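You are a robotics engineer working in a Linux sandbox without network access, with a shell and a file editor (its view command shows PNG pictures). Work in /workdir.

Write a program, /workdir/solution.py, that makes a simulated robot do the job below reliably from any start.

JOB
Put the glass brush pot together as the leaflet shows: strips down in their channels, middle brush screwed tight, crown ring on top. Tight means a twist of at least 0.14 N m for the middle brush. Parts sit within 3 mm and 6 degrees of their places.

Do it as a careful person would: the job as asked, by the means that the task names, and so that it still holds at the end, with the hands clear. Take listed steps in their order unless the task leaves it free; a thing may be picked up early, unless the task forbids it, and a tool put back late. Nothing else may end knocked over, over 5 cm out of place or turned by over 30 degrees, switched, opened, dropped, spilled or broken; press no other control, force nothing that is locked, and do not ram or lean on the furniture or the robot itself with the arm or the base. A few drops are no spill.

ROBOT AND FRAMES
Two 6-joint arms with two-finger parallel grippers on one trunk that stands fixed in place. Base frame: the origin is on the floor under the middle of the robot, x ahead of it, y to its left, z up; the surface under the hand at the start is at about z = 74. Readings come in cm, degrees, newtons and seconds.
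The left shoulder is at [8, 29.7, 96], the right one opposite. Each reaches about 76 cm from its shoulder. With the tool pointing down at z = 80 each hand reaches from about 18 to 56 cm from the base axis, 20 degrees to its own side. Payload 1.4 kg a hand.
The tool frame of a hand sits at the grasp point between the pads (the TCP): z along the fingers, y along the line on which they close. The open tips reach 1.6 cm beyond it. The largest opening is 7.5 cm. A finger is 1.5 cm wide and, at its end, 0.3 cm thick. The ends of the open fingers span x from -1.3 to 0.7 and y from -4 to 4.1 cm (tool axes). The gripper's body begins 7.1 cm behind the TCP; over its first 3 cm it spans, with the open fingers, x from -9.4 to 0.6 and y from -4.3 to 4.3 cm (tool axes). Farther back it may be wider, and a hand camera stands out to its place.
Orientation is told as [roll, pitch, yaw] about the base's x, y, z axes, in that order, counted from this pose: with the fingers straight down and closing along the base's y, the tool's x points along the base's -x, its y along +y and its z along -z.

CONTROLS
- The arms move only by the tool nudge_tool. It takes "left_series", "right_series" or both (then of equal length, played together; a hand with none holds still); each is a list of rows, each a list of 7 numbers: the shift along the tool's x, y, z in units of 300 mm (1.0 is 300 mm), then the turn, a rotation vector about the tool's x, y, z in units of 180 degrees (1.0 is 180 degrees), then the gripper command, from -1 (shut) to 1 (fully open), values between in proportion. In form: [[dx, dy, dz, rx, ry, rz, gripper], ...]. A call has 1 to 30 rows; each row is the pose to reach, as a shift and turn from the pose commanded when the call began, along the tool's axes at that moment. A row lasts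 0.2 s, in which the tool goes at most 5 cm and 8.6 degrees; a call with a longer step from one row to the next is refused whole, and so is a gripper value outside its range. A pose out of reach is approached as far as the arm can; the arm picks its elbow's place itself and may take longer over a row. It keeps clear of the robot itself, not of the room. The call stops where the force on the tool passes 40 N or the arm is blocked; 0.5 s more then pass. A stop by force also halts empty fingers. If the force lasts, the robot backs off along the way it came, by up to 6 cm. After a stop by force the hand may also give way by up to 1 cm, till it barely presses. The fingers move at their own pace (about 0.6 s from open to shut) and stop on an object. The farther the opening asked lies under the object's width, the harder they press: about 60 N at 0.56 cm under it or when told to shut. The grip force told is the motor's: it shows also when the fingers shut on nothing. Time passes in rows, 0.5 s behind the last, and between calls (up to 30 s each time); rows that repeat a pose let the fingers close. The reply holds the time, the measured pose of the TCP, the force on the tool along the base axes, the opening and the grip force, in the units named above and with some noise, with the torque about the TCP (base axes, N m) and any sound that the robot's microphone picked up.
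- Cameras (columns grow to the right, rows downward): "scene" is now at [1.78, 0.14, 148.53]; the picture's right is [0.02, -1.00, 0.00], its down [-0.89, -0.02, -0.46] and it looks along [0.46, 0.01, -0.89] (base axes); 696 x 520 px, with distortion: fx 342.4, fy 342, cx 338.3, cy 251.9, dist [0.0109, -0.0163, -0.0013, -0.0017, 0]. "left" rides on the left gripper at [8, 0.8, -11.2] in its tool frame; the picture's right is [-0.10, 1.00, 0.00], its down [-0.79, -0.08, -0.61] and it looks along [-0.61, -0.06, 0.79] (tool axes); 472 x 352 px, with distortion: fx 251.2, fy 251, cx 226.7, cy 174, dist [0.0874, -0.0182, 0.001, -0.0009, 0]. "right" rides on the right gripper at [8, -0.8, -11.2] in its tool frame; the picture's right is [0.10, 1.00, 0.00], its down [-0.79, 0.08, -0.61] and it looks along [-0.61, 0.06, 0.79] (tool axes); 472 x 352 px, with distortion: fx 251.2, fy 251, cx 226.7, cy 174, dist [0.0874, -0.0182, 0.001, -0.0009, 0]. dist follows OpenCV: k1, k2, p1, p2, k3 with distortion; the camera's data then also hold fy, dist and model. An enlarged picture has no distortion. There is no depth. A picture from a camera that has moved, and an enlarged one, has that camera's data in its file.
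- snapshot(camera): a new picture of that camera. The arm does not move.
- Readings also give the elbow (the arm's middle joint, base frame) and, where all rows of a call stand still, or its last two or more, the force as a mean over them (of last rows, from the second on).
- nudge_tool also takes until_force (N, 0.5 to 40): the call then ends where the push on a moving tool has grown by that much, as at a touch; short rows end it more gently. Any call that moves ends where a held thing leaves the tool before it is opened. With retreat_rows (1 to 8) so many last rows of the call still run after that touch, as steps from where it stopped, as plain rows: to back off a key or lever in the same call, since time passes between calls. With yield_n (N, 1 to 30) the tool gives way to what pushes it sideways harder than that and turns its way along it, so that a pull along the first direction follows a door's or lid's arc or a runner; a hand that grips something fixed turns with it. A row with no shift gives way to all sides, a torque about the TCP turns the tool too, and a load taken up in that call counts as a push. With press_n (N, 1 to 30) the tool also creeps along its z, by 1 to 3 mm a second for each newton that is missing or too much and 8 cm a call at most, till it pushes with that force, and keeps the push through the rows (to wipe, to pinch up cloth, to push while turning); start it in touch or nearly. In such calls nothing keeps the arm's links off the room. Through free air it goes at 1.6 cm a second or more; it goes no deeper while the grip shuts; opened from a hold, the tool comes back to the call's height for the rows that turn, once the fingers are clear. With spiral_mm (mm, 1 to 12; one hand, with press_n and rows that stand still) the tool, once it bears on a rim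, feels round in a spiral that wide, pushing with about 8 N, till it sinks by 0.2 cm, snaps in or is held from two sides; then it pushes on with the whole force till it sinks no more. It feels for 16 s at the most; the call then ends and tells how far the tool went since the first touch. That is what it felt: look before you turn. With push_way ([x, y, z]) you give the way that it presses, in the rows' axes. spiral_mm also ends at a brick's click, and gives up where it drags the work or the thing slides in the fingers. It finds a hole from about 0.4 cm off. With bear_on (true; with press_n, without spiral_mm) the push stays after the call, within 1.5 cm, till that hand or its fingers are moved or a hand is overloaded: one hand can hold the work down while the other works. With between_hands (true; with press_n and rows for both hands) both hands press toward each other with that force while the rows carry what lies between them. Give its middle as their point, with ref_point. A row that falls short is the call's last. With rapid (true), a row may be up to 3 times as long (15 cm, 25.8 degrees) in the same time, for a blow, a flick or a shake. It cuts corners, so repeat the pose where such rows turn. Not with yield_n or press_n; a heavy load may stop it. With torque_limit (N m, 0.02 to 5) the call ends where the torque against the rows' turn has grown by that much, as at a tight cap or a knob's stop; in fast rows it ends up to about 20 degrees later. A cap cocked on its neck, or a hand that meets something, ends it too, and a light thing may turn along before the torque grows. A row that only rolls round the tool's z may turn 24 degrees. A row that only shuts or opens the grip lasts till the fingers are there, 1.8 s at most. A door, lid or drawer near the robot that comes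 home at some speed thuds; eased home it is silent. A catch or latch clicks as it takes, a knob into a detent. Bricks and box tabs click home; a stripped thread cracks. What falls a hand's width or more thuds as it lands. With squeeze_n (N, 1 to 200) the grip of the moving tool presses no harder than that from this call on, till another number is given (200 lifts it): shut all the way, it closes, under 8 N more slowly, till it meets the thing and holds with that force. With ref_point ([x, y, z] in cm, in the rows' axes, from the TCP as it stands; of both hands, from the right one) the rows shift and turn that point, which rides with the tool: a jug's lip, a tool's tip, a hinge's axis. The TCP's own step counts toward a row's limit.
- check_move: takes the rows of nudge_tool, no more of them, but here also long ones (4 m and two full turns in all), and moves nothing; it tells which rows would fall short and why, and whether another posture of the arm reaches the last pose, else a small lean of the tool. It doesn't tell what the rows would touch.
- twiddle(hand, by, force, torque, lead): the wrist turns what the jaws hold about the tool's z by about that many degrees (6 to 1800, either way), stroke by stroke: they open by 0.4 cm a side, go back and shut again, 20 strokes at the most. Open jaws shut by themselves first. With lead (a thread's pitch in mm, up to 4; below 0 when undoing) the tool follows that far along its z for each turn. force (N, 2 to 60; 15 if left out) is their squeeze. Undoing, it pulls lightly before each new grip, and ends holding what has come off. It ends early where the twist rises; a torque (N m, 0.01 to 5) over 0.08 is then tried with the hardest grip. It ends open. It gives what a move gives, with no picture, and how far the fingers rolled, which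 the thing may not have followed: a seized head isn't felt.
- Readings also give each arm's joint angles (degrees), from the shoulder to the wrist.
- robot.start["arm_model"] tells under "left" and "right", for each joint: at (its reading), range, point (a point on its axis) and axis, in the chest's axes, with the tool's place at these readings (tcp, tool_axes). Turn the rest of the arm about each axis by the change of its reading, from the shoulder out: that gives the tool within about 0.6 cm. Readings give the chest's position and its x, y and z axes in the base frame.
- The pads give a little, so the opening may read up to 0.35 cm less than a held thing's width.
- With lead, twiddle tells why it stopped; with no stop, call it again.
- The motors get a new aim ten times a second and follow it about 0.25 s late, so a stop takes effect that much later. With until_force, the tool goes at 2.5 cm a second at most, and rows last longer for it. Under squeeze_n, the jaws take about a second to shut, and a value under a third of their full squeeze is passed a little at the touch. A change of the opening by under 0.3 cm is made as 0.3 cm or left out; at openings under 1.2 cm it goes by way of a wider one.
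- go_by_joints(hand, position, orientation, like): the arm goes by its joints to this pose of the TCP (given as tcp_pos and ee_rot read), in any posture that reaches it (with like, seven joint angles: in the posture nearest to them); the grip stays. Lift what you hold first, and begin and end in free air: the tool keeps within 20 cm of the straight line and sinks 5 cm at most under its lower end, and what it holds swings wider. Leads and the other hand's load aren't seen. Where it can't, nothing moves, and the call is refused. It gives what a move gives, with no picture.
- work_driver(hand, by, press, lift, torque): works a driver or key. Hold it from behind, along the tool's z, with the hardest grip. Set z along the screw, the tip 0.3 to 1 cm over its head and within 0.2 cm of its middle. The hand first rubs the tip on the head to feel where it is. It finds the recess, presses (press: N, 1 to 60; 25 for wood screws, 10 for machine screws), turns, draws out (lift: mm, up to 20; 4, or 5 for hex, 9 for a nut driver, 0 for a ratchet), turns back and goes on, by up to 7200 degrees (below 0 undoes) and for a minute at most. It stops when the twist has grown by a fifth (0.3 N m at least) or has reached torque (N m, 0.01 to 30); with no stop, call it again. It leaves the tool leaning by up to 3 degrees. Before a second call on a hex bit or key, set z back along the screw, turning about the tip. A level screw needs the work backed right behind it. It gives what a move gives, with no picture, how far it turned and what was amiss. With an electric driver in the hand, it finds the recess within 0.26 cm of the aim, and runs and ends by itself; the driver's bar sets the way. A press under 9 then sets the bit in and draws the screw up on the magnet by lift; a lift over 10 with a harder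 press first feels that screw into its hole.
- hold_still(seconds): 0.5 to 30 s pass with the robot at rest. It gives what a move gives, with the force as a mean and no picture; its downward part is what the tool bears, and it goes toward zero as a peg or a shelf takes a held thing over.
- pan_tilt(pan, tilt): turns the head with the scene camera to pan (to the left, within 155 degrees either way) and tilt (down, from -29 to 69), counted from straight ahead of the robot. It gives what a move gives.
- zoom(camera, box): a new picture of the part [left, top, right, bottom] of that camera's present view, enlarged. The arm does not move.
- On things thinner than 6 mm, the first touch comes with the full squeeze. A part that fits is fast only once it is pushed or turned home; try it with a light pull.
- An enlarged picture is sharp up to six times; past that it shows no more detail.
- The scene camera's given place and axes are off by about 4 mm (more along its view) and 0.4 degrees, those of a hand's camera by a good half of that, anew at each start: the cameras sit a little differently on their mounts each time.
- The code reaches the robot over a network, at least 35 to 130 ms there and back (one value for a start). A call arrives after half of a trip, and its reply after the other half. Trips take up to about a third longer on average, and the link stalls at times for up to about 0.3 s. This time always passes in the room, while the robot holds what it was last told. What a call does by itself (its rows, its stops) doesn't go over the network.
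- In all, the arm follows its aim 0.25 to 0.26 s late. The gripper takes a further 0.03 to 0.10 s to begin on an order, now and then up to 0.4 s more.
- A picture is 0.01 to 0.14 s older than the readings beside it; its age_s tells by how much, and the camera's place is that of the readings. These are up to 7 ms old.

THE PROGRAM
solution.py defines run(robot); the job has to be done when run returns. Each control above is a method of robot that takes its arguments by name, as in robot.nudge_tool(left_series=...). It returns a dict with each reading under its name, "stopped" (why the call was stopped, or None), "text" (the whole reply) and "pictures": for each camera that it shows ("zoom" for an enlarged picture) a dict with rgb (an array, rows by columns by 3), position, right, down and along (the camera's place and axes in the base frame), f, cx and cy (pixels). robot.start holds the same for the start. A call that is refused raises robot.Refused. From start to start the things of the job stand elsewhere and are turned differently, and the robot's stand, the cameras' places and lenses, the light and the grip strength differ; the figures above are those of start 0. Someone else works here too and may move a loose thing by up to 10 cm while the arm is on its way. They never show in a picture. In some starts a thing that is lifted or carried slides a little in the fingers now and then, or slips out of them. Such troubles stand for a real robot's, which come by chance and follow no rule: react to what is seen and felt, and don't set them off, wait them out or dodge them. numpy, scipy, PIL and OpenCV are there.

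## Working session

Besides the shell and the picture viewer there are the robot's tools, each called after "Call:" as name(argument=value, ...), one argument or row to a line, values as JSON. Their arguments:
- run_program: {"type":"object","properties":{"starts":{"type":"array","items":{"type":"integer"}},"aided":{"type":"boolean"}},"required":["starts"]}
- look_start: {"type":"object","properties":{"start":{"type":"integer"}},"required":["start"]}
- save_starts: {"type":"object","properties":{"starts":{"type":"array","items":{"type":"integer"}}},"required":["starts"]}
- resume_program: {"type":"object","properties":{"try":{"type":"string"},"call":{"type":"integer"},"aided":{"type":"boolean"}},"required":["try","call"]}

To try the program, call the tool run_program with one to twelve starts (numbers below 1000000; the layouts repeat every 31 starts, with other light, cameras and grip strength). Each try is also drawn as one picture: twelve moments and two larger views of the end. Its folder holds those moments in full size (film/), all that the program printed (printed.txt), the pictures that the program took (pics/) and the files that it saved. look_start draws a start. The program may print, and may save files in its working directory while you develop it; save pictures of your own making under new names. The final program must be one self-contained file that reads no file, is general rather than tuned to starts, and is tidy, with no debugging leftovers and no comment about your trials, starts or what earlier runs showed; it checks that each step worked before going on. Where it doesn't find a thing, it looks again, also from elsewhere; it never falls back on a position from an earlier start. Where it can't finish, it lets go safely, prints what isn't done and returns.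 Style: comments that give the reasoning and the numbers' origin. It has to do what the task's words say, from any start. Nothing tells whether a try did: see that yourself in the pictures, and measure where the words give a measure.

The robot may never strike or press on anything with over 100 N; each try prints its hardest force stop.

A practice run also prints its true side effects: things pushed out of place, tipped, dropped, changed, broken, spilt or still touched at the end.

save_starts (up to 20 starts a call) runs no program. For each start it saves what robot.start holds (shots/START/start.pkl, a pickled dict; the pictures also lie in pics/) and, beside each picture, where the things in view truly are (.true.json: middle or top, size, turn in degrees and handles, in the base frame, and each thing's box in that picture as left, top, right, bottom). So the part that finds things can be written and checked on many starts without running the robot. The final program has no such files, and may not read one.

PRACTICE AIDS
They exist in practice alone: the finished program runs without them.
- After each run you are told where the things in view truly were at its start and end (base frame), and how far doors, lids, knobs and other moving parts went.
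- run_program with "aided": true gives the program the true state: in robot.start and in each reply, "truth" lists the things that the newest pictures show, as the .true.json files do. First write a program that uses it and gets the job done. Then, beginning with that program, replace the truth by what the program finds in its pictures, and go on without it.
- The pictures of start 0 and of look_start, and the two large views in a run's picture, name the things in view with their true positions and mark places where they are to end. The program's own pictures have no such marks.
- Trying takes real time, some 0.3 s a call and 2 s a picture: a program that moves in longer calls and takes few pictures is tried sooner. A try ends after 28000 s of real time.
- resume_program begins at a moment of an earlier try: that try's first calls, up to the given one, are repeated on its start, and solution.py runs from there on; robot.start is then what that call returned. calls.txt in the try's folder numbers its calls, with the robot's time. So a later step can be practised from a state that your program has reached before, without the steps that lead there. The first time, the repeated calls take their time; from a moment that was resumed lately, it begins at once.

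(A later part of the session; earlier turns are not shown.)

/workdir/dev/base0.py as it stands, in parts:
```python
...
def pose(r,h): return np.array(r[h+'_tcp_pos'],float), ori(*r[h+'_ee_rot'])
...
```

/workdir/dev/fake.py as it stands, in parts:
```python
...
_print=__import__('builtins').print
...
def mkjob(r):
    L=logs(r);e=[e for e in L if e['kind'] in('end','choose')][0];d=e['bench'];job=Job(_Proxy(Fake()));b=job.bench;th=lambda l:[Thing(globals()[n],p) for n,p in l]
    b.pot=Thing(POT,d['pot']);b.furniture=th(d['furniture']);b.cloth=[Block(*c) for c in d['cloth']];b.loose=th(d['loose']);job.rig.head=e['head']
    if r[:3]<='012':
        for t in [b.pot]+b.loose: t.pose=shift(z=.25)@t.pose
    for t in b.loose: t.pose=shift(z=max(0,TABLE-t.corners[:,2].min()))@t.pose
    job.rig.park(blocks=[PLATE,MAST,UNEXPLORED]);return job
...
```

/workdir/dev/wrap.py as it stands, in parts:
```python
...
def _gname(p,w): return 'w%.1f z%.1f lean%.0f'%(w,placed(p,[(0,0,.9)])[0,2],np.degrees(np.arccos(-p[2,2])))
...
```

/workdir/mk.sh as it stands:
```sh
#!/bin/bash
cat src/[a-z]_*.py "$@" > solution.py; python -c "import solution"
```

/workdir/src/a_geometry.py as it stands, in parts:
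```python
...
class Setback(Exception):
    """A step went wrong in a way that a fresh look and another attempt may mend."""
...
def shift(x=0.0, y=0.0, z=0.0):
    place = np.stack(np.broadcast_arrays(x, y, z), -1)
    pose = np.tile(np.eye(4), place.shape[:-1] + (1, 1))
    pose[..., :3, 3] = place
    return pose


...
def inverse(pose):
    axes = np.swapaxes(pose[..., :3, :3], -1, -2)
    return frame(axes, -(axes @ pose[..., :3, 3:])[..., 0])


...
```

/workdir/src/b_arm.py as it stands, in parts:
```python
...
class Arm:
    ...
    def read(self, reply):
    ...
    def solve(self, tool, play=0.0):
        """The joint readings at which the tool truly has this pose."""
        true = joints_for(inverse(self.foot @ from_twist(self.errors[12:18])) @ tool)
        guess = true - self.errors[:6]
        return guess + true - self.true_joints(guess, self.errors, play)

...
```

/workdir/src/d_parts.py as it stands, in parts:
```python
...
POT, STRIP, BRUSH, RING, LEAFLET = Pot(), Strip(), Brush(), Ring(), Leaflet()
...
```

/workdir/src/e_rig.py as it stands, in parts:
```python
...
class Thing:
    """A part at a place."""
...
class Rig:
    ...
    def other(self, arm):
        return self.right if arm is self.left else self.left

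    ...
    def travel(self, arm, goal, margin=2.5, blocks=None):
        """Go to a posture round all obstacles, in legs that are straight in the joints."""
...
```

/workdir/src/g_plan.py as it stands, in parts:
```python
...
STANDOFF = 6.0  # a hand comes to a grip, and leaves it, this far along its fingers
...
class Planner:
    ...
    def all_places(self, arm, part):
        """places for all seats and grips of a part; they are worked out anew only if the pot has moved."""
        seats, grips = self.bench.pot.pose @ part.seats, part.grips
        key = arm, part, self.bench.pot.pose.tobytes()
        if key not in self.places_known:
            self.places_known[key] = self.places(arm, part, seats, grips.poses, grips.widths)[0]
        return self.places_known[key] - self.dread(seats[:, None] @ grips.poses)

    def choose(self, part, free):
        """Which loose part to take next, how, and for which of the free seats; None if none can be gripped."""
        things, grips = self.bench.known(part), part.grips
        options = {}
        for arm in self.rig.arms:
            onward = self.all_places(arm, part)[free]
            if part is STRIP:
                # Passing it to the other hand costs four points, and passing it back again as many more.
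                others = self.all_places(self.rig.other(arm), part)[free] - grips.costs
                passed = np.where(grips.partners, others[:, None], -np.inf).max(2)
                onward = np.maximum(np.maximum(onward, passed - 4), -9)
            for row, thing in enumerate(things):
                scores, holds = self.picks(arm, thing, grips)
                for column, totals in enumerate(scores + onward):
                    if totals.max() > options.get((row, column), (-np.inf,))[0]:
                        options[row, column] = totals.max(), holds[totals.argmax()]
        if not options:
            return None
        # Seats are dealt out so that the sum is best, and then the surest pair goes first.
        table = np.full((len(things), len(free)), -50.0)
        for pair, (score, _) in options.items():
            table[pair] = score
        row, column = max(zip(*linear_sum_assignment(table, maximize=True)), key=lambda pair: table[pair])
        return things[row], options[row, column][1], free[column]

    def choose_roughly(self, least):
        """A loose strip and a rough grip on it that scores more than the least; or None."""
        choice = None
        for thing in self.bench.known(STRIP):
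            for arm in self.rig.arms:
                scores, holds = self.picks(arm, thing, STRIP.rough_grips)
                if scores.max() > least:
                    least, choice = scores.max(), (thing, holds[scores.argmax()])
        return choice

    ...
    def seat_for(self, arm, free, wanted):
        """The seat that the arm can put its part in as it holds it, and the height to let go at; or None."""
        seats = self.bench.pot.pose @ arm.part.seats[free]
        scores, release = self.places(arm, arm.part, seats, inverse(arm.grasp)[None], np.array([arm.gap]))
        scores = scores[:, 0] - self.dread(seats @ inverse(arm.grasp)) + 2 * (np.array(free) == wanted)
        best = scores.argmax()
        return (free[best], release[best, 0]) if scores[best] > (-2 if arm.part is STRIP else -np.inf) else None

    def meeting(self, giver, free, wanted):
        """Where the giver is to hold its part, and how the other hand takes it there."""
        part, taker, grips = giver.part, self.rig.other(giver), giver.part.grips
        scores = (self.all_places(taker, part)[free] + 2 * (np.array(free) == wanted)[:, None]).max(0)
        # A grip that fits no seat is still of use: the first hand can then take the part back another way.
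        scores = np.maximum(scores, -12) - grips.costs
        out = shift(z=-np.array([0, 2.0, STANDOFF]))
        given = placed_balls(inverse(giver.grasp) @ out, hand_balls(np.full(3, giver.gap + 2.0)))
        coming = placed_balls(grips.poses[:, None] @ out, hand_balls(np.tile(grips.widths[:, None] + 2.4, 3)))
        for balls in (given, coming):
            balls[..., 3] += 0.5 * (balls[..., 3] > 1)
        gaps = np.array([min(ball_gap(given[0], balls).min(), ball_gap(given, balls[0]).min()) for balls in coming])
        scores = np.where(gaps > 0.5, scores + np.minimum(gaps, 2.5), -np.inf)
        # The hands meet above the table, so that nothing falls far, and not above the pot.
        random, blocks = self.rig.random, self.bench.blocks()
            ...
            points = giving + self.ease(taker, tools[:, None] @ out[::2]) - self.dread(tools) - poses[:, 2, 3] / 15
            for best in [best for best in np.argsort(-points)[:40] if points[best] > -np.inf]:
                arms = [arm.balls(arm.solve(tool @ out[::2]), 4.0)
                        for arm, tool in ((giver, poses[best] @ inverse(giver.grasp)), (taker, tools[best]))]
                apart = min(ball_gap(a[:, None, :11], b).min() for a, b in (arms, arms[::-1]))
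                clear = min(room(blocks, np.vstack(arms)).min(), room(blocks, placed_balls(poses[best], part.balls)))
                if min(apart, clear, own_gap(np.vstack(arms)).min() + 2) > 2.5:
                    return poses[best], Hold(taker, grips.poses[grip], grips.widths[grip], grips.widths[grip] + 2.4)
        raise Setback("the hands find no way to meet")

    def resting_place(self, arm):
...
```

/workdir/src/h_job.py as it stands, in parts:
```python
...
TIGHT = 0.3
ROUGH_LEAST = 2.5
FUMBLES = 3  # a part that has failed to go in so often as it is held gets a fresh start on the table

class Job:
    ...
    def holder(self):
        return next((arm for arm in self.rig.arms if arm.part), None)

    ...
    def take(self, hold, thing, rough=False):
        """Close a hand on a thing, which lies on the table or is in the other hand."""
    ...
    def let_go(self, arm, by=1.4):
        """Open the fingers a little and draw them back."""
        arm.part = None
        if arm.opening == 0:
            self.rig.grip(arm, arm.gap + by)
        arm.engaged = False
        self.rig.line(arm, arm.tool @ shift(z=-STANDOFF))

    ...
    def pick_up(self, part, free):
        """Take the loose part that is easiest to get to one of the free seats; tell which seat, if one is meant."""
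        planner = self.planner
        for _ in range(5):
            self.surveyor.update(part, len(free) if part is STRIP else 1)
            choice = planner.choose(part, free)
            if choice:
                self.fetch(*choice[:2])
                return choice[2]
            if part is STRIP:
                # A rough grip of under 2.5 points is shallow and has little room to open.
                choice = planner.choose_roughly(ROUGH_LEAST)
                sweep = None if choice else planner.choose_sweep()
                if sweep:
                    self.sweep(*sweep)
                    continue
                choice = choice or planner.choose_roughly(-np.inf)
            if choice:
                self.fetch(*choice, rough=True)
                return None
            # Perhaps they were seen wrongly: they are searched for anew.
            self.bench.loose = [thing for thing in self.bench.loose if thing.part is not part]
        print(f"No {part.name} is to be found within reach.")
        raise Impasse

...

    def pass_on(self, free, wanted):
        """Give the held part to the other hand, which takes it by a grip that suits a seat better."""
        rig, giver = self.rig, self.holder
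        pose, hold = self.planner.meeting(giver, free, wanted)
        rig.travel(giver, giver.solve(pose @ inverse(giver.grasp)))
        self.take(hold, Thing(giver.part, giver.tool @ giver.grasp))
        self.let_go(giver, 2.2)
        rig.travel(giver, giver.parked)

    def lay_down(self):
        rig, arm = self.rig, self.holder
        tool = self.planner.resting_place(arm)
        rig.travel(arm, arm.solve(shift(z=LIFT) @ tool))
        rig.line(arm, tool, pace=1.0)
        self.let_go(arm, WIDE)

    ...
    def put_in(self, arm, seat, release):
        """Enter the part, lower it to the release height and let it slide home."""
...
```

```bash
cd /workdir; cat > dev/t_seats.py <<'EOF'
import sys
sys.argv=[sys.argv[0]]+sys.argv[1:]
__name__='x';exec(open('/workdir/dev/fake.py').read())
for r in sys.argv[1:]:
    job=mkjob(r);p=job.planner
    _print(r,job.bench.pot.pose[:3,3])
    for arm in job.rig.arms:
        s=p.all_places(arm,STRIP)
        for i,row in enumerate(s):
            _print(' ',arm.name,(job.bench.pot.pose@STRIP.seats[i])[:2,3].round(1),'n',(row>-np.inf).sum(),'n>-2',(row>-2).sum(),'best %.1f'%row.max(),[_gname(STRIP.grips.poses[k],STRIP.grips.widths[k]) for k in np.argsort(-row)[:3] if row[k]>-np.inf])
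EOF
./py dev/t_seats.py 017_start1; grep -n "LINE UP" runs/017_start1/trace.txt
```

```text
017_start1 [ 51.54 -14.85  87.  ]
  left [ 56.8 -10.7] n 8 n>-2 8 best 3.0 ['w1.3 z12.2 lean75', 'w1.3 z12.2 lean75', 'w1.3 z12.2 lean90']
  left [50.5 -8.2] n 20 n>-2 20 best 3.0 ['w2.4 z12.2 lean75', 'w2.4 z12.2 lean75', 'w2.4 z12.3 lean60']
  left [ 45.3 -12.4] n 18 n>-2 18 best 3.0 ['w2.4 z12.3 lean60', 'w2.4 z12.2 lean60', 'w2.4 z12.2 lean75']
  left [ 46.3 -19. ] n 8 n>-2 8 best 3.0 ['w1.3 z12.2 lean60', 'w1.3 z12.3 lean60', 'w1.3 z12.2 lean75']
  left [ 52.5 -21.5] n 2 n>-2 1 best -2.0 ['w3.1 z8.9 lean90', 'w3.1 z8.9 lean90']
  left [ 57.8 -17.3] n 0 n>-2 0 best -inf []
  right [ 56.8 -10.7] n 10 n>-2 10 best 3.0 ['w2.4 z12.4 lean45', 'w2.4 z12.2 lean45', 'w2.4 z12.3 lean60']
  right [50.5 -8.2] n 10 n>-2 10 best 3.0 ['w1.3 z12.2 lean75', 'w1.3 z12.2 lean75', 'w1.3 z12.3 lean60']
  right [ 45.3 -12.4] n 36 n>-2 34 best 3.0 ['w1.3 z12.3 lean60', 'w1.3 z12.2 lean60', 'w1.3 z12.2 lean75']
  right [ 46.3 -19. ] n 43 n>-2 39 best 3.0 ['w1.3 z12.2 lean60', 'w1.3 z12.3 lean60', 'w2.4 z12.5 lean30']
  right [ 52.5 -21.5] n 10 n>-2 10 best 3.0 ['w1.3 z12.2 lean30', 'w1.3 z12.5 lean30', 'w1.3 z12.2 lean45']
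  right [ 57.8 -17.3] n 16 n>-2 15 best 3.0 ['w1.3 z12.2 lean60', 'w1.3 z12.3 lean60', 'w1.3 z12.2 lean75']
18:[75 t117 r303 c44] LINE UP left [ 56.83 -10.65  75.8 ] q [-34.  44. -18. -97. -16.  -6.]
43:[117 t177 r448 c56] LINE UP left [50.55 -8.17 75.8 ] q [ -26.   42.    1. -131.  -54.   -0.]
75:[171 t270 r735 c83] LINE UP left [ 46.25 -19.04  75.8 ] q [-49.  45. -34. -69.  -1.  -3.]
122:[245 t368 r1023 c101] LINE UP right [ 45.26 -12.37  75.8 ] q [   0.   25.   42. -155.   68.   -5.]
156:[311 t480 r1277 c125] LINE UP right [ 57.82 -17.33  75.8 ] q [ -4.  35.  -9. -74.  67.  33.]
```

```bash
cd /workdir; cat > /tmp/e.py <<'EOF'
from dev.ed import *
sub('g','''    def choose(self, part, free):''','''    def onward(self, arm, part, free, passes):
        """all_places for the free seats, if a strip may go from hand to hand so many times first, at four points each."""
        scores, grips = self.all_places(arm, part)[free], part.grips
        if part is not STRIP or not passes:
            return scores
        others = self.onward(self.rig.other(arm), part, free, passes - 1) - grips.costs
        return np.maximum(scores, np.where(grips.partners, others[:, None], -np.inf).max(2) - 4)

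    def choose(self, part, free):''')
cut('g','''            onward = self.all_places(arm, part)[free]
''','''            for row, thing in enumerate(things):''','''            # At worst, a strip is laid down at a better place and picked up anew.
            onward = np.maximum(self.onward(arm, part, free, 2), -12 if part is STRIP else -np.inf)
''')
cut('g','''        """Where the giver is to hold its part, and how the other hand takes it there."""''','''        out = shift(z=-np.array([0, 2.0, STANDOFF]))''','''        """Where the giver is to hold its part, and how the other hand takes it there; None if that leads to no seat."""
        part, taker, grips = giver.part, self.rig.other(giver), giver.part.grips
        scores = (self.onward(taker, part, free, passes - 1) + 2 * (np.array(free) == wanted)[:, None]).max(0) - grips.costs
''')
sub('g','def meeting(self, giver, free, wanted):','def meeting(self, giver, free, wanted, passes):')
sub('g','''        raise Setback("the hands find no way to meet")
''','''        return None
''')
cut('h','''    def pass_on(self, free, wanted):''','''    def lay_down(self):''','''    def pass_on(self, pose, hold):
        """Hold the part out at that pose, and give it to the other hand."""
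        rig, giver = self.rig, self.holder
        rig.travel(giver, giver.solve(pose @ inverse(giver.grasp)))
        self.take(hold, Thing(giver.part, giver.tool @ giver.grasp))
        self.let_go(giver, 2.2)
        rig.travel(giver, giver.parked)

    def get_ready(self, free, wanted):
        """Pass the held part from hand to hand till it is held fit for a seat; tell that seat and the release height."""
        for passes in (3, 2, 1, 0):
            choice = self.planner.seat_for(self.holder, free, wanted)
            if choice or not passes or self.holder.part is not STRIP:
                return choice
            meeting = self.planner.meeting(self.holder, free, wanted, passes)
            if not meeting:
                return None
            self.pass_on(*meeting)

''')
cut('h','''            choice = None
            if self.fumbles <= FUMBLES:''','''            if choice:
                self.put_in(''','''            choice = self.get_ready(free, wanted) if self.fumbles <= FUMBLES else None
''')
sub('h','''ROUGH_LEAST = 2.5
''','''ROUGH_LEAST = 2.5  # a rough grip of fewer points is shallow and has little room to open
''')
sub('h','''                # A rough grip of under 2.5 points is shallow and has little room to open.
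''','')
EOF
./py /tmp/e.py; sed -n '/def onward/,/def choose_roughly/p' src/g_plan.py; ./py dev/fake.py 017_start1 -v 2>&1 | grep -v "reach\|held off\|step" | cut -c1-200 | tail -32
```

```text
    def onward(self, arm, part, free, passes):
        """all_places for the free seats, if a strip may go from hand to hand so many times first, at four points each."""
        scores, grips = self.all_places(arm, part)[free], part.grips
        if part is not STRIP or not passes:
            return scores
        others = self.onward(self.rig.other(arm), part, free, passes - 1) - grips.costs
        return np.maximum(scores, np.where(grips.partners, others[:, None], -np.inf).max(2) - 4)

    def choose(self, part, free):
        """Which loose part to take next, how, and for which of the free seats; None if none can be gripped."""
        things, grips = self.bench.known(part), part.grips
        options = {}
        for arm in self.rig.arms:
            # At worst, a strip is laid down at a better place and picked up anew.
            onward = np.maximum(self.onward(arm, part, free, 2), -12 if part is STRIP else -np.inf)
            for row, thing in enumerate(things):
                scores, holds = self.picks(arm, thing, grips)
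                for column, totals in enumerate(scores + onward):
                    if totals.max() > options.get((row, column), (-np.inf,))[0]:
                        options[row, column] = totals.max(), holds[totals.argmax()]
        if not options:
            return None
        # Seats are dealt out so that the sum is best, and then the surest pair goes first.
        table = np.full((len(things), len(free)), -50.0)
        for pair, (score, _) in options.items():
            table[pair] = score
        row, column = max(zip(*linear_sum_assignment(table, maximize=True)), key=lambda pair: table[pair])
        return things[row], options[row, column][1], free[column]

    def choose_roughly(self, least):
[136 t173 c32] TAKE  left STRIP [57.73 27.38 75.68] w1.3 z12.0 lean120 open 3.7 q [  5.  68. -37. -57. -33.   1.]
[141 t179 c32]   gap 1.3
[144 t188 c34] TAKE  right STRIP [41.05 -3.16 88.57] w2.4 z3.1 lean75 open 4.8 q [ 31.  38. -13. -46.  22.   9.]
[150 t194 c34]   gap 2.4
[156 t205 c35] TAKE  left STRIP [32.22  7.6  88.99] w1.3 z12.2 lean75 open 3.7 q [-63.  -4.  43. -64.  11. -76.]
[163 t213 c35]   gap 1.3
[166 t218 c35] LINE UP left [ 46.25 -19.04  75.8 ] q [ -50.   34.   -1. -108.   -1.   -0.]
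[187 t236 c41]   ENTERED
[190 t241 c41]   released at 1.5
[193 t248 c44] TAKE ROUGH roll 150 left STRIP [58.18 -1.5  75.87] w2.3 z12.4 lean75 open 4.661192008768394 q [-27.  63. -26. -67. -10. -94.]
[198 t255 c44]   gap 0.35
[201 t260 c45] TAKE  right STRIP [46.92 19.27 87.38] w2.4 z3.1 lean120 open 4.8 q [  39.   59.    7. -151.   16.  -84.]
[208 t269 c45]   gap 2.4
[213 t280 c46] TAKE  left STRIP [37.12 25.38 86.18] w2.4 z8.9 lean90 open 4.8 q [  31.   30.   60. -125.  -68.   72.]
[219 t286 c46]   gap 2.4
[226 t301 c48] TAKE  right STRIP [35.2  10.16 95.32] w1.3 z12.5 lean30 open 3.7 q [  47.   13.   65. -162.   33.   99.]
[233 t309 c48]   gap 1.3
[237 t316 c48] LINE UP right [ 52.53 -21.52  75.8 ] q [ 11.  26. -20. -36.  -1.  -2.]
[254 t333 c51]   ENTERED
[257 t338 c51]   released at 0.0
[259 t344 c53] TAKE  right BRUSH [ 31.06 -37.38  76.59] w3.0 z13.9 lean75 open 5.4 q [ 21.  28.  46. -81. -34.  36.]
[264 t350 c53]   gap 3.0
[265 t352 c53] LINE UP right [ 51.54 -14.85  75.8 ] q [  23.   -2.   32. -105.  -14.   -4.]
[285 t370 c59]   ENTERED
[288 t376 c59]   released at 0.0
[307 t419 c60]    ! nudge_tool torque 
[310 t424 c62] TAKE  right RING [ 52.99 -44.17  76.14] w2.9 z-0.9 lean30 open 5.300000000000001 q [ -7.  55. -18. -59. -20. -40.]
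[315 t430 c62]   gap 2.9
[316 t432 c62] LINE UP right [ 51.54 -14.85  89.25] q [ 19.  23.   3. -46.  22.  45.]
[332 t447 c65]   ENTERED
[335 t451 c65]   released at 0.0
[337 t456 c65] RESULT 017_start1 8
```

```bash
cd /workdir; ./mk.sh dev/wrap.py; python3 -c "import ast;ast.parse(open('solution.py').read())"
```

```text
(no output)
```

Call:
run_program(
  starts=[1,2,5,12,18,9,3,4,8,10,11,13],
  aided=true,
)

```text
start 1: the program ran to its end; ended at 1000 s after 641 calls; force stops 0; side effects: none; picture: runs/018_start1/film.png
truly, at the start (base frame, cm): brush pot middle [52.2, -15.3, 82.1], turned -172.0 degrees; brush strip middle [53.1, 14.0, 75.5], turned 161.0 degrees; brush strip middle [44.5, 22.0, 77.0], turned 82.0 degrees; brush strip middle [58.9, -2.0, 75.8], turned -130.0 degrees; brush strip middle [33.1, 16.0, 75.1], turned 169.0 degrees; brush strip middle [58.6, 26.9, 75.7], turned 80.0 degrees; brush strip middle [46.6, 0.4, 75.7], turned -88.0 degrees; crown ring middle [53.6, -44.6, 75.9], turned -89.0 degrees; middle brush middle [31.7, -37.8, 76.6], turned 150.0 degrees; ring tray middle [49.6, -43.1, 76.7], turned -89.0 degrees
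truly, at the end (base frame, cm): brush pot middle [52.2, -15.3, 82.1], turned -172.0 degrees; brush strip middle [57.4, -17.4, 82.3], turned -112.0 degrees; brush strip middle [51.3, -9.8, 82.3], turned 8.0 degrees; brush strip middle [52.9, -20.9, 82.3], turned -172.0 degrees; brush strip middle [56.5, -11.8, 82.3], turned -52.0 degrees; brush strip middle [47.8, -18.8, 82.3], turned 128.0 degrees; crown ring middle [52.1, -15.3, 87.7], turned -44.0 degrees; middle brush middle [52.2, -15.3, 83.5], turned 130.0 degrees; ring tray middle [49.6, -43.1, 76.7], turned -89.0 degrees
Setback: the strip slipped out of the left hand.
Setback: the crown ring isn't where the hand should hold it.
The brush pot is put together.

start 2: the program ran to its end; ended at 944 s after 628 calls; force stops 0; side effects: none; picture: runs/018_start2/film.png
truly, at the start (base frame, cm): brush pot middle [52.2, -20.4, 82.1], turned -88.0 degrees; brush strip middle [69.7, 9.6, 75.8], turned 83.0 degrees; brush strip middle [55.9, 27.4, 75.1], turned 82.0 degrees; brush strip middle [45.2, -0.5, 75.1], turned 69.0 degrees; brush strip middle [37.5, 14.1, 75.5], turned -14.0 degrees; brush strip middle [60.6, -6.0, 75.7], turned -14.0 degrees; brush strip middle [55.3, 16.8, 76.1], turned -113.0 degrees; crown ring middle [49.4, -49.7, 75.9], turned -99.0 degrees; middle brush middle [36.6, -37.8, 82.1], turned -80.0 degrees; strip tray middle [48.5, 14.0, 76.2], turned -102.0 degrees
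truly, at the end (base frame, cm): brush pot middle [52.2, -20.4, 82.1], turned -88.0 degrees; brush strip middle [49.5, -25.3, 82.3], turned 152.0 degrees; brush strip middle [46.6, -20.5, 82.3], turned 92.0 degrees; brush strip middle [55.2, -25.1, 82.3], turned -148.0 degrees; brush strip middle [54.9, -15.5, 82.3], turned -28.0 degrees; brush strip middle [57.8, -20.2, 82.3], turned -88.0 degrees; crown ring middle [52.3, -20.4, 87.7], turned -164.0 degrees; middle brush middle [52.2, -20.4, 83.5], turned -5.0 degrees; ring tray middle [45.7, -47.6, 76.7], turned -99.0 degrees
Setback: the right arm is held back.
Setback: the right arm is held back.
Setback: the right arm is held back.
The brush pot is put together.

start 5: the program ran to its end; ended at 730 s after 454 calls; force stops 0; side effects: none; picture: runs/018_start5/film.png
truly, at the start (base frame, cm): brush pot middle [44.5, -0.5, 82.1], turned -1.0 degrees; brush strip middle [42.0, 33.3, 76.1], turned 133.0 degrees; brush strip middle [49.8, 44.0, 75.1], turned -127.0 degrees; brush strip middle [52.1, 32.2, 76.1], turned 120.0 degrees; brush strip middle [62.1, 25.4, 75.8], turned -11.0 degrees; brush strip middle [38.1, 22.6, 76.1], turned 153.0 degrees; brush strip middle [52.7, 23.8, 75.5], turned -25.0 degrees; crown ring middle [51.0, -45.3, 75.9], turned 66.0 degrees; middle brush middle [31.1, -28.3, 76.5], turned -39.0 degrees; strip tray middle [48.7, 25.8, 76.2], turned -107.0 degrees
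truly, at the end (base frame, cm): brush pot middle [44.5, -0.5, 82.1], turned -1.0 degrees; brush strip middle [39.7, 2.3, 82.3], turned 59.0 degrees; brush strip middle [39.6, -3.2, 82.3], turned 119.0 degrees; brush strip middle [44.4, -6.1, 82.3], turned 179.0 degrees; brush strip middle [49.3, -3.4, 82.3], turned -121.0 degrees; brush strip middle [44.6, 5.1, 82.3], turned -1.0 degrees; brush strip middle [49.3, 2.2, 82.3], turned -61.0 degrees; crown ring middle [44.5, -0.4, 87.7], turned 27.0 degrees; middle brush middle [44.5, -0.5, 83.5], turned 115.0 degrees; ring tray middle [51.3, -43.2, 76.7], turned -95.0 degrees
The brush pot is put together.

start 12: the program ran to its end; ended at 873 s after 606 calls; force stops 0; side effects: none; picture: runs/018_start12/film.png
truly, at the start (base frame, cm): brush pot middle [59.8, -6.8, 82.1], turned 55.0 degrees; brush strip middle [38.0, 29.5, 75.1], turned -177.0 degrees; brush strip middle [56.1, 28.6, 75.5], turned -27.0 degrees; brush strip middle [59.8, 14.1, 76.5], turned 17.0 degrees; brush strip middle [43.6, 21.3, 75.5], turned -18.0 degrees; brush strip middle [71.9, 37.0, 75.6], turned -22.0 degrees; brush strip middle [38.2, 9.8, 75.1], turned 14.0 degrees; crown ring middle [57.7, -41.6, 75.9], turned -40.0 degrees; middle brush middle [36.8, -38.1, 76.5], turned 168.0 degrees; strip tray middle [54.7, 23.4, 76.2], turned -89.0 degrees
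truly, at the end (base frame, cm): brush pot middle [59.8, -6.9, 82.1], turned 56.0 degrees; brush strip middle [60.3, -1.3, 82.3], turned -4.0 degrees; brush strip middle [64.4, -10.0, 82.3], turned -124.0 degrees; brush strip middle [54.8, -9.2, 82.3], turned 116.0 degrees; brush strip middle [64.9, -4.4, 82.3], turned -64.0 degrees; brush strip middle [59.4, -12.5, 82.3], turned 176.0 degrees; brush strip middle [55.2, -3.7, 82.3], turned 56.0 degrees; crown ring middle [59.7, -6.9, 87.7], turned 13.0 degrees; middle brush middle [59.8, -6.9, 83.5], turned 116.0 degrees
Setback: the crown ring isn't where the hand should hold it.
Setback: the crown ring isn't where the hand should hold it.
The brush pot is put together.

start 18: the program ran to its end; ended at 866 s after 586 calls; force stops 0; side effects: none; picture: runs/018_start18/film.png
truly, at the start (base frame, cm): brush pot middle [57.1, -11.0, 82.1], turned -164.0 degrees; brush strip middle [67.4, 26.8, 75.5], turned -5.0 degrees; brush strip middle [44.2, 24.9, 75.5], turned -14.0 degrees; brush strip middle [37.4, 21.7, 75.1], turned 173.0 degrees; brush strip middle [43.1, 8.2, 75.6], turned -87.0 degrees; brush strip middle [55.6, 19.1, 75.5], turned 168.0 degrees; brush strip middle [65.9, 3.4, 75.1], turned -26.0 degrees; crown ring middle [52.3, -51.7, 75.9], turned -90.0 degrees; middle brush middle [48.1, -34.4, 76.5], turned 94.0 degrees; strip tray middle [55.5, 23.4, 76.2], turned -90.0 degrees
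truly, at the end (base frame, cm): brush pot middle [57.1, -11.0, 82.1], turned -164.0 degrees; brush strip middle [51.7, -9.5, 82.3], turned 76.0 degrees; brush strip middle [55.6, -5.6, 82.3], turned 16.0 degrees; brush strip middle [61.1, -7.0, 82.3], turned -44.0 degrees; brush strip middle [53.2, -14.9, 82.3], turned 136.0 degrees; brush strip middle [62.5, -12.4, 82.3], turned -104.0 degrees; brush strip middle [58.6, -16.3, 82.3], turned -165.0 degrees; crown ring middle [52.3, -51.7, 75.9], turned -90.0 degrees; middle brush middle [48.1, -34.4, 76.5], turned 94.0 degrees; ring tray middle [53.9, -48.3, 76.7], turned -86.0 degrees
Setback: the strip missed its place.
Setback: the strip isn't where the hand should hold it.
Setback: the right arm is held back.
No middle brush is to be found within reach.
Not done: middle brush on its post; middle brush tight; crown ring on top.

start 9: the program ran to its end; ended at 895 s after 534 calls; force stops 0; side effects: none; picture: runs/018_start9/film.png
truly, at the start (base frame, cm): brush pot middle [49.3, -6.0, 82.1], turned 160.0 degrees; brush strip middle [66.9, 29.8, 75.9], turned 14.0 degrees; brush strip middle [56.9, 23.0, 75.5], turned -180.0 degrees; brush strip middle [47.1, 39.1, 75.1], turned -57.0 degrees; brush strip middle [38.5, 24.9, 75.9], turned -41.0 degrees; brush strip middle [71.2, 12.0, 76.3], turned 50.0 degrees; brush strip middle [45.4, 18.4, 75.5], turned 144.0 degrees; crown ring middle [58.6, -45.7, 75.9], turned -96.0 degrees; middle brush middle [38.9, -24.9, 76.5], turned 118.0 degrees
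truly, at the end (base frame, cm): brush pot middle [49.3, -6.0, 82.1], turned 160.0 degrees; brush strip middle [51.3, -0.8, 82.3], turned -20.0 degrees; brush strip middle [54.9, -5.1, 82.3], turned -80.0 degrees; brush strip middle [47.4, -11.3, 82.3], turned 160.0 degrees; brush strip middle [45.8, -1.7, 82.3], turned 40.0 degrees; brush strip middle [53.0, -10.3, 82.3], turned -140.0 degrees; crown ring middle [49.3, -6.0, 87.7], turned 17.0 degrees; middle brush middle [49.3, -6.0, 83.5], turned 82.0 degrees
Setback: the strip isn't where it was.
Setback: the middle brush slipped out of the left hand.
The brush pot is put together.

start 3: the program ran to its end; ended at 794 s after 497 calls; force stops 0; side effects: none; picture: runs/018_start3/film.png
truly, at the start (base frame, cm): brush pot middle [47.1, 0.8, 82.1], turned 101.0 degrees; brush strip middle [31.5, 50.7, 75.1], turned -179.0 degrees; brush strip middle [60.8, 24.5, 76.2], turned 64.0 degrees; brush strip middle [49.3, 27.7, 75.9], turned -72.0 degrees; brush strip middle [48.0, 15.0, 75.7], turned -4.0 degrees; brush strip middle [36.3, 32.6, 75.5], turned 20.0 degrees; brush strip middle [46.1, 32.9, 75.5], turned -46.0 degrees; crown ring middle [50.8, -26.9, 75.9], turned -88.0 degrees; middle brush middle [26.4, -26.7, 76.5], turned 170.0 degrees; ring tray middle [46.7, -25.5, 76.7], turned -88.0 degrees; strip tray middle [45.6, 31.9, 76.2], turned -82.0 degrees
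truly, at the end (base frame, cm): brush pot middle [47.1, 0.7, 82.1], turned 101.0 degrees; brush strip middle [49.0, 6.0, 82.3], turned -19.0 degrees; brush strip middle [50.8, -3.5, 82.3], turned -139.0 degrees; brush strip middle [43.5, 5.0, 82.3], turned 41.0 degrees; brush strip middle [52.6, 1.8, 82.3], turned -79.0 degrees; brush strip middle [45.3, -4.5, 82.3], turned 161.0 degrees; crown ring middle [47.1, 0.8, 87.7], turned -106.0 degrees; middle brush middle [47.1, 0.7, 83.5], turned 102.0 degrees; strip tray middle [45.6, 31.9, 76.2], turned -82.0 degrees
Setback: the crown ring slipped out of the right hand.
The brush pot is put together.

start 4: the program ran to its end; ended at 848 s after 536 calls; force stops 0; side effects: none; picture: runs/018_start4/film.png
truly, at the start (base frame, cm): brush pot middle [39.5, -0.6, 82.1], turned 86.0 degrees; brush strip middle [49.0, 32.9, 80.6], turned 6.0 degrees; brush strip middle [26.9, 23.3, 76.7], turned 115.0 degrees; brush strip middle [45.1, 20.2, 75.7], turned 63.0 degrees; brush strip middle [20.6, 32.1, 75.1], turned 144.0 degrees; brush strip middle [34.9, 26.5, 76.0], turned -25.0 degrees; brush strip middle [35.7, 38.6, 76.1], turned 98.0 degrees; crown ring middle [39.9, -33.0, 75.9], turned -92.0 degrees; middle brush middle [42.7, -14.8, 76.5], turned -89.0 degrees; strip tray middle [40.1, 36.0, 76.2], turned -84.0 degrees; ring tray middle [35.9, -31.4, 76.7], turned -92.0 degrees; brush pot leaflet middle [65.3, -6.0, 87.3], turned -100.0 degrees
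truly, at the end (base frame, cm): brush pot middle [39.5, -0.6, 82.1], turned 86.0 degrees; brush strip middle [42.6, 4.1, 82.3], turned -34.0 degrees; brush strip middle [36.9, 4.4, 82.3], turned 26.0 degrees; brush strip middle [41.9, -5.6, 82.3], turned -154.0 degrees; brush strip middle [45.1, -1.0, 82.3], turned -94.0 degrees; brush strip middle [36.4, -5.3, 82.3], turned 146.0 degrees; brush strip middle [33.9, -0.2, 82.3], turned 86.0 degrees; crown ring middle [39.4, -0.6, 87.7], turned -71.0 degrees; middle brush middle [39.5, -0.6, 83.5], turned 92.0 degrees; strip tray middle [40.1, 36.0, 76.2], turned -84.0 degrees; ring tray middle [35.9, -31.4, 76.7], turned -92.0 degrees
The brush pot is put together.

start 8: the program ran to its end; ended at 191 s after 120 calls; force stops 0; side effects: none; picture: runs/018_start8/film.png
truly, at the start (base frame, cm): brush pot middle [45.5, -13.2, 82.1], turned -55.0 degrees; brush strip middle [27.9, 31.0, 75.7], turned -133.0 degrees; brush strip middle [42.7, 29.6, 76.0], turned 125.0 degrees; brush strip middle [51.3, 26.0, 76.1], turned -91.0 degrees; brush strip middle [33.3, 30.5, 75.7], turned -108.0 degrees; brush strip middle [49.1, 1.3, 75.1], turned -78.0 degrees; brush strip middle [34.7, 12.6, 75.5], turned -10.0 degrees; crown ring middle [46.8, -45.0, 75.9], turned -160.0 degrees; middle brush middle [32.7, -25.6, 76.5], turned 104.0 degrees; strip tray middle [43.4, 15.8, 76.2], turned -85.0 degrees; ring tray middle [42.5, -43.9, 76.7], turned -74.0 degrees
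truly, at the end (base frame, cm): brush pot middle [49.7, -18.3, 82.1], turned -51.0 degrees; brush strip middle [27.9, 31.0, 75.7], turned -133.0 degrees; brush strip middle [42.7, 29.6, 76.0], turned 125.0 degrees; brush strip middle [51.3, 26.0, 76.1], turned -91.0 degrees; brush strip middle [33.3, 30.5, 75.7], turned -108.0 degrees; brush strip middle [49.1, 1.3, 75.1], turned -78.0 degrees; brush strip middle [34.7, 12.6, 75.5], turned -10.0 degrees; crown ring middle [46.8, -45.0, 75.9], turned -160.0 degrees; middle brush middle [32.7, -25.6, 76.5], turned 104.0 degrees; ring tray middle [42.5, -43.9, 76.7], turned -74.0 degrees
Setback: the left camera doesn't make out the pot.
Setback: the left camera doesn't make out the pot.
Setback: the left camera doesn't make out the pot.
Setback: the left camera doesn't make out the pot.
Not done: strips down in their channels; middle brush on its post; middle brush tight; crown ring on top.

start 10: the program ran to its end; ended at 841 s after 512 calls; force stops 0; side effects: none; picture: runs/018_start10/film.png
truly, at the start (base frame, cm): brush pot middle [45.7, -13.4, 82.1], turned -7.0 degrees; brush strip middle [57.6, 21.8, 75.1], turned -4.0 degrees; brush strip middle [50.2, 3.9, 75.1], turned 82.0 degrees; brush strip middle [41.9, 21.3, 75.5], turned 152.0 degrees; brush strip middle [38.7, 38.3, 75.7], turned 113.0 degrees; brush strip middle [39.2, 4.8, 75.7], turned 29.0 degrees; brush strip middle [30.7, 21.0, 75.5], turned -14.0 degrees; crown ring middle [46.4, -45.2, 75.9], turned 101.0 degrees; middle brush middle [25.8, -33.5, 76.5], turned 179.0 degrees; strip tray middle [41.5, 23.2, 76.2], turned -96.0 degrees; ring tray middle [46.2, -43.2, 76.7], turned -90.0 degrees
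truly, at the end (base frame, cm): brush pot middle [45.7, -13.4, 82.1], turned -7.0 degrees; brush strip middle [40.6, -15.6, 82.3], turned 113.0 degrees; brush strip middle [50.2, -16.7, 82.3], turned -127.0 degrees; brush strip middle [50.8, -11.1, 82.3], turned -67.0 degrees; brush strip middle [45.0, -18.9, 82.3], turned 173.0 degrees; brush strip middle [41.3, -10.0, 82.3], turned 53.0 degrees; brush strip middle [46.4, -7.8, 82.3], turned -7.0 degrees; crown ring middle [45.7, -13.4, 87.7], turned 172.0 degrees; middle brush middle [45.7, -13.4, 83.5], turned 117.0 degrees; ring tray middle [46.2, -43.2, 76.7], turned -90.0 degrees; strip tray middle [41.5, 23.2, 76.2], turned -96.0 degrees
Setback: the crown ring isn't where the hand should hold it.
The brush pot is put together.

start 11: the program ran to its end; ended at 864 s after 510 calls; force stops 0; side effects: none; picture: runs/018_start11/film.png
truly, at the start (base frame, cm): brush pot middle [52.0, -6.1, 82.1], turned -4.0 degrees; brush strip middle [53.5, 9.8, 75.1], turned -99.0 degrees; brush strip middle [32.9, 23.8, 75.9], turned 171.0 degrees; brush strip middle [56.1, 24.4, 76.1], turned 0.0 degrees; brush strip middle [53.4, 24.3, 75.5], turned -5.0 degrees; brush strip middle [25.7, 7.6, 75.1], turned -150.0 degrees; brush strip middle [33.5, 43.9, 75.1], turned 173.0 degrees; crown ring middle [41.9, -42.3, 75.9], turned 143.0 degrees; middle brush middle [40.5, -24.2, 76.5], turned -88.0 degrees; strip tray middle [43.5, 24.0, 76.2], turned -90.0 degrees; ring tray middle [43.5, -39.0, 76.7], turned -90.0 degrees
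truly, at the end (base frame, cm): brush pot middle [52.0, -6.1, 82.1], turned -4.0 degrees; brush strip middle [51.6, -11.7, 82.3], turned 176.0 degrees; brush strip middle [57.0, -3.6, 82.3], turned -64.0 degrees; brush strip middle [47.0, -8.5, 82.3], turned 116.0 degrees; brush strip middle [56.7, -9.2, 82.3], turned -124.0 degrees; brush strip middle [47.4, -3.0, 82.3], turned 56.0 degrees; brush strip middle [52.4, -0.5, 82.3], turned -4.0 degrees; crown ring middle [52.1, -6.1, 87.7], turned 174.0 degrees; middle brush middle [52.0, -6.1, 83.5], turned -16.0 degrees; ring tray middle [43.5, -39.0, 76.7], turned -90.0 degrees
Setback: the fingers closed to 0.0 cm on something 3.1 cm wide.
The brush pot is put together.

start 13: the program ran to its end; ended at 1046 s after 633 calls; force stops 0; side effects: none; picture: runs/018_start13/film.png
truly, at the start (base frame, cm): brush pot middle [45.6, -14.4, 82.1], turned 6.0 degrees; brush strip middle [57.1, 15.7, 75.1], turned 13.0 degrees; brush strip middle [22.3, 11.3, 76.4], turned -128.0 degrees; brush strip middle [54.4, 11.9, 75.5], turned -173.0 degrees; brush strip middle [43.9, 3.3, 75.9], turned -82.0 degrees; brush strip middle [22.4, 23.1, 75.1], turned 174.0 degrees; brush strip middle [38.7, 19.4, 75.5], turned -26.0 degrees; crown ring middle [42.9, -55.7, 75.9], turned -79.0 degrees; middle brush middle [38.9, -33.9, 76.5], turned 99.0 degrees; strip tray middle [38.5, 14.0, 76.2], turned -90.0 degrees; brush pot leaflet middle [67.3, -18.6, 87.3], turned -91.0 degrees
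truly, at the end (base frame, cm): brush pot middle [45.6, -14.4, 82.1], turned 6.0 degrees; brush strip middle [46.3, -20.0, 82.3], turned -174.0 degrees; brush strip middle [40.5, -12.1, 82.3], turned 66.0 degrees; brush strip middle [41.1, -17.7, 82.3], turned 126.0 degrees; brush strip middle [50.2, -11.1, 82.3], turned -54.0 degrees; brush strip middle [45.1, -8.8, 82.3], turned 6.0 degrees; brush strip middle [50.7, -16.7, 82.3], turned -114.0 degrees; crown ring middle [45.7, -14.5, 87.7], turned -55.0 degrees; middle brush middle [45.6, -14.4, 83.5], turned 74.0 degrees; ring tray middle [37.6, -53.4, 76.7], turned -89.0 degrees
Setback: the strip isn't where it was.
Setback: the strip isn't where it was.
Setback: the strip isn't where it was.
Setback: the crown ring isn't where it was.
Setback: the crown ring isn't where the hand should hold it.
Setback: the crown ring isn't where the hand should hold it.
The brush pot is put together.
```

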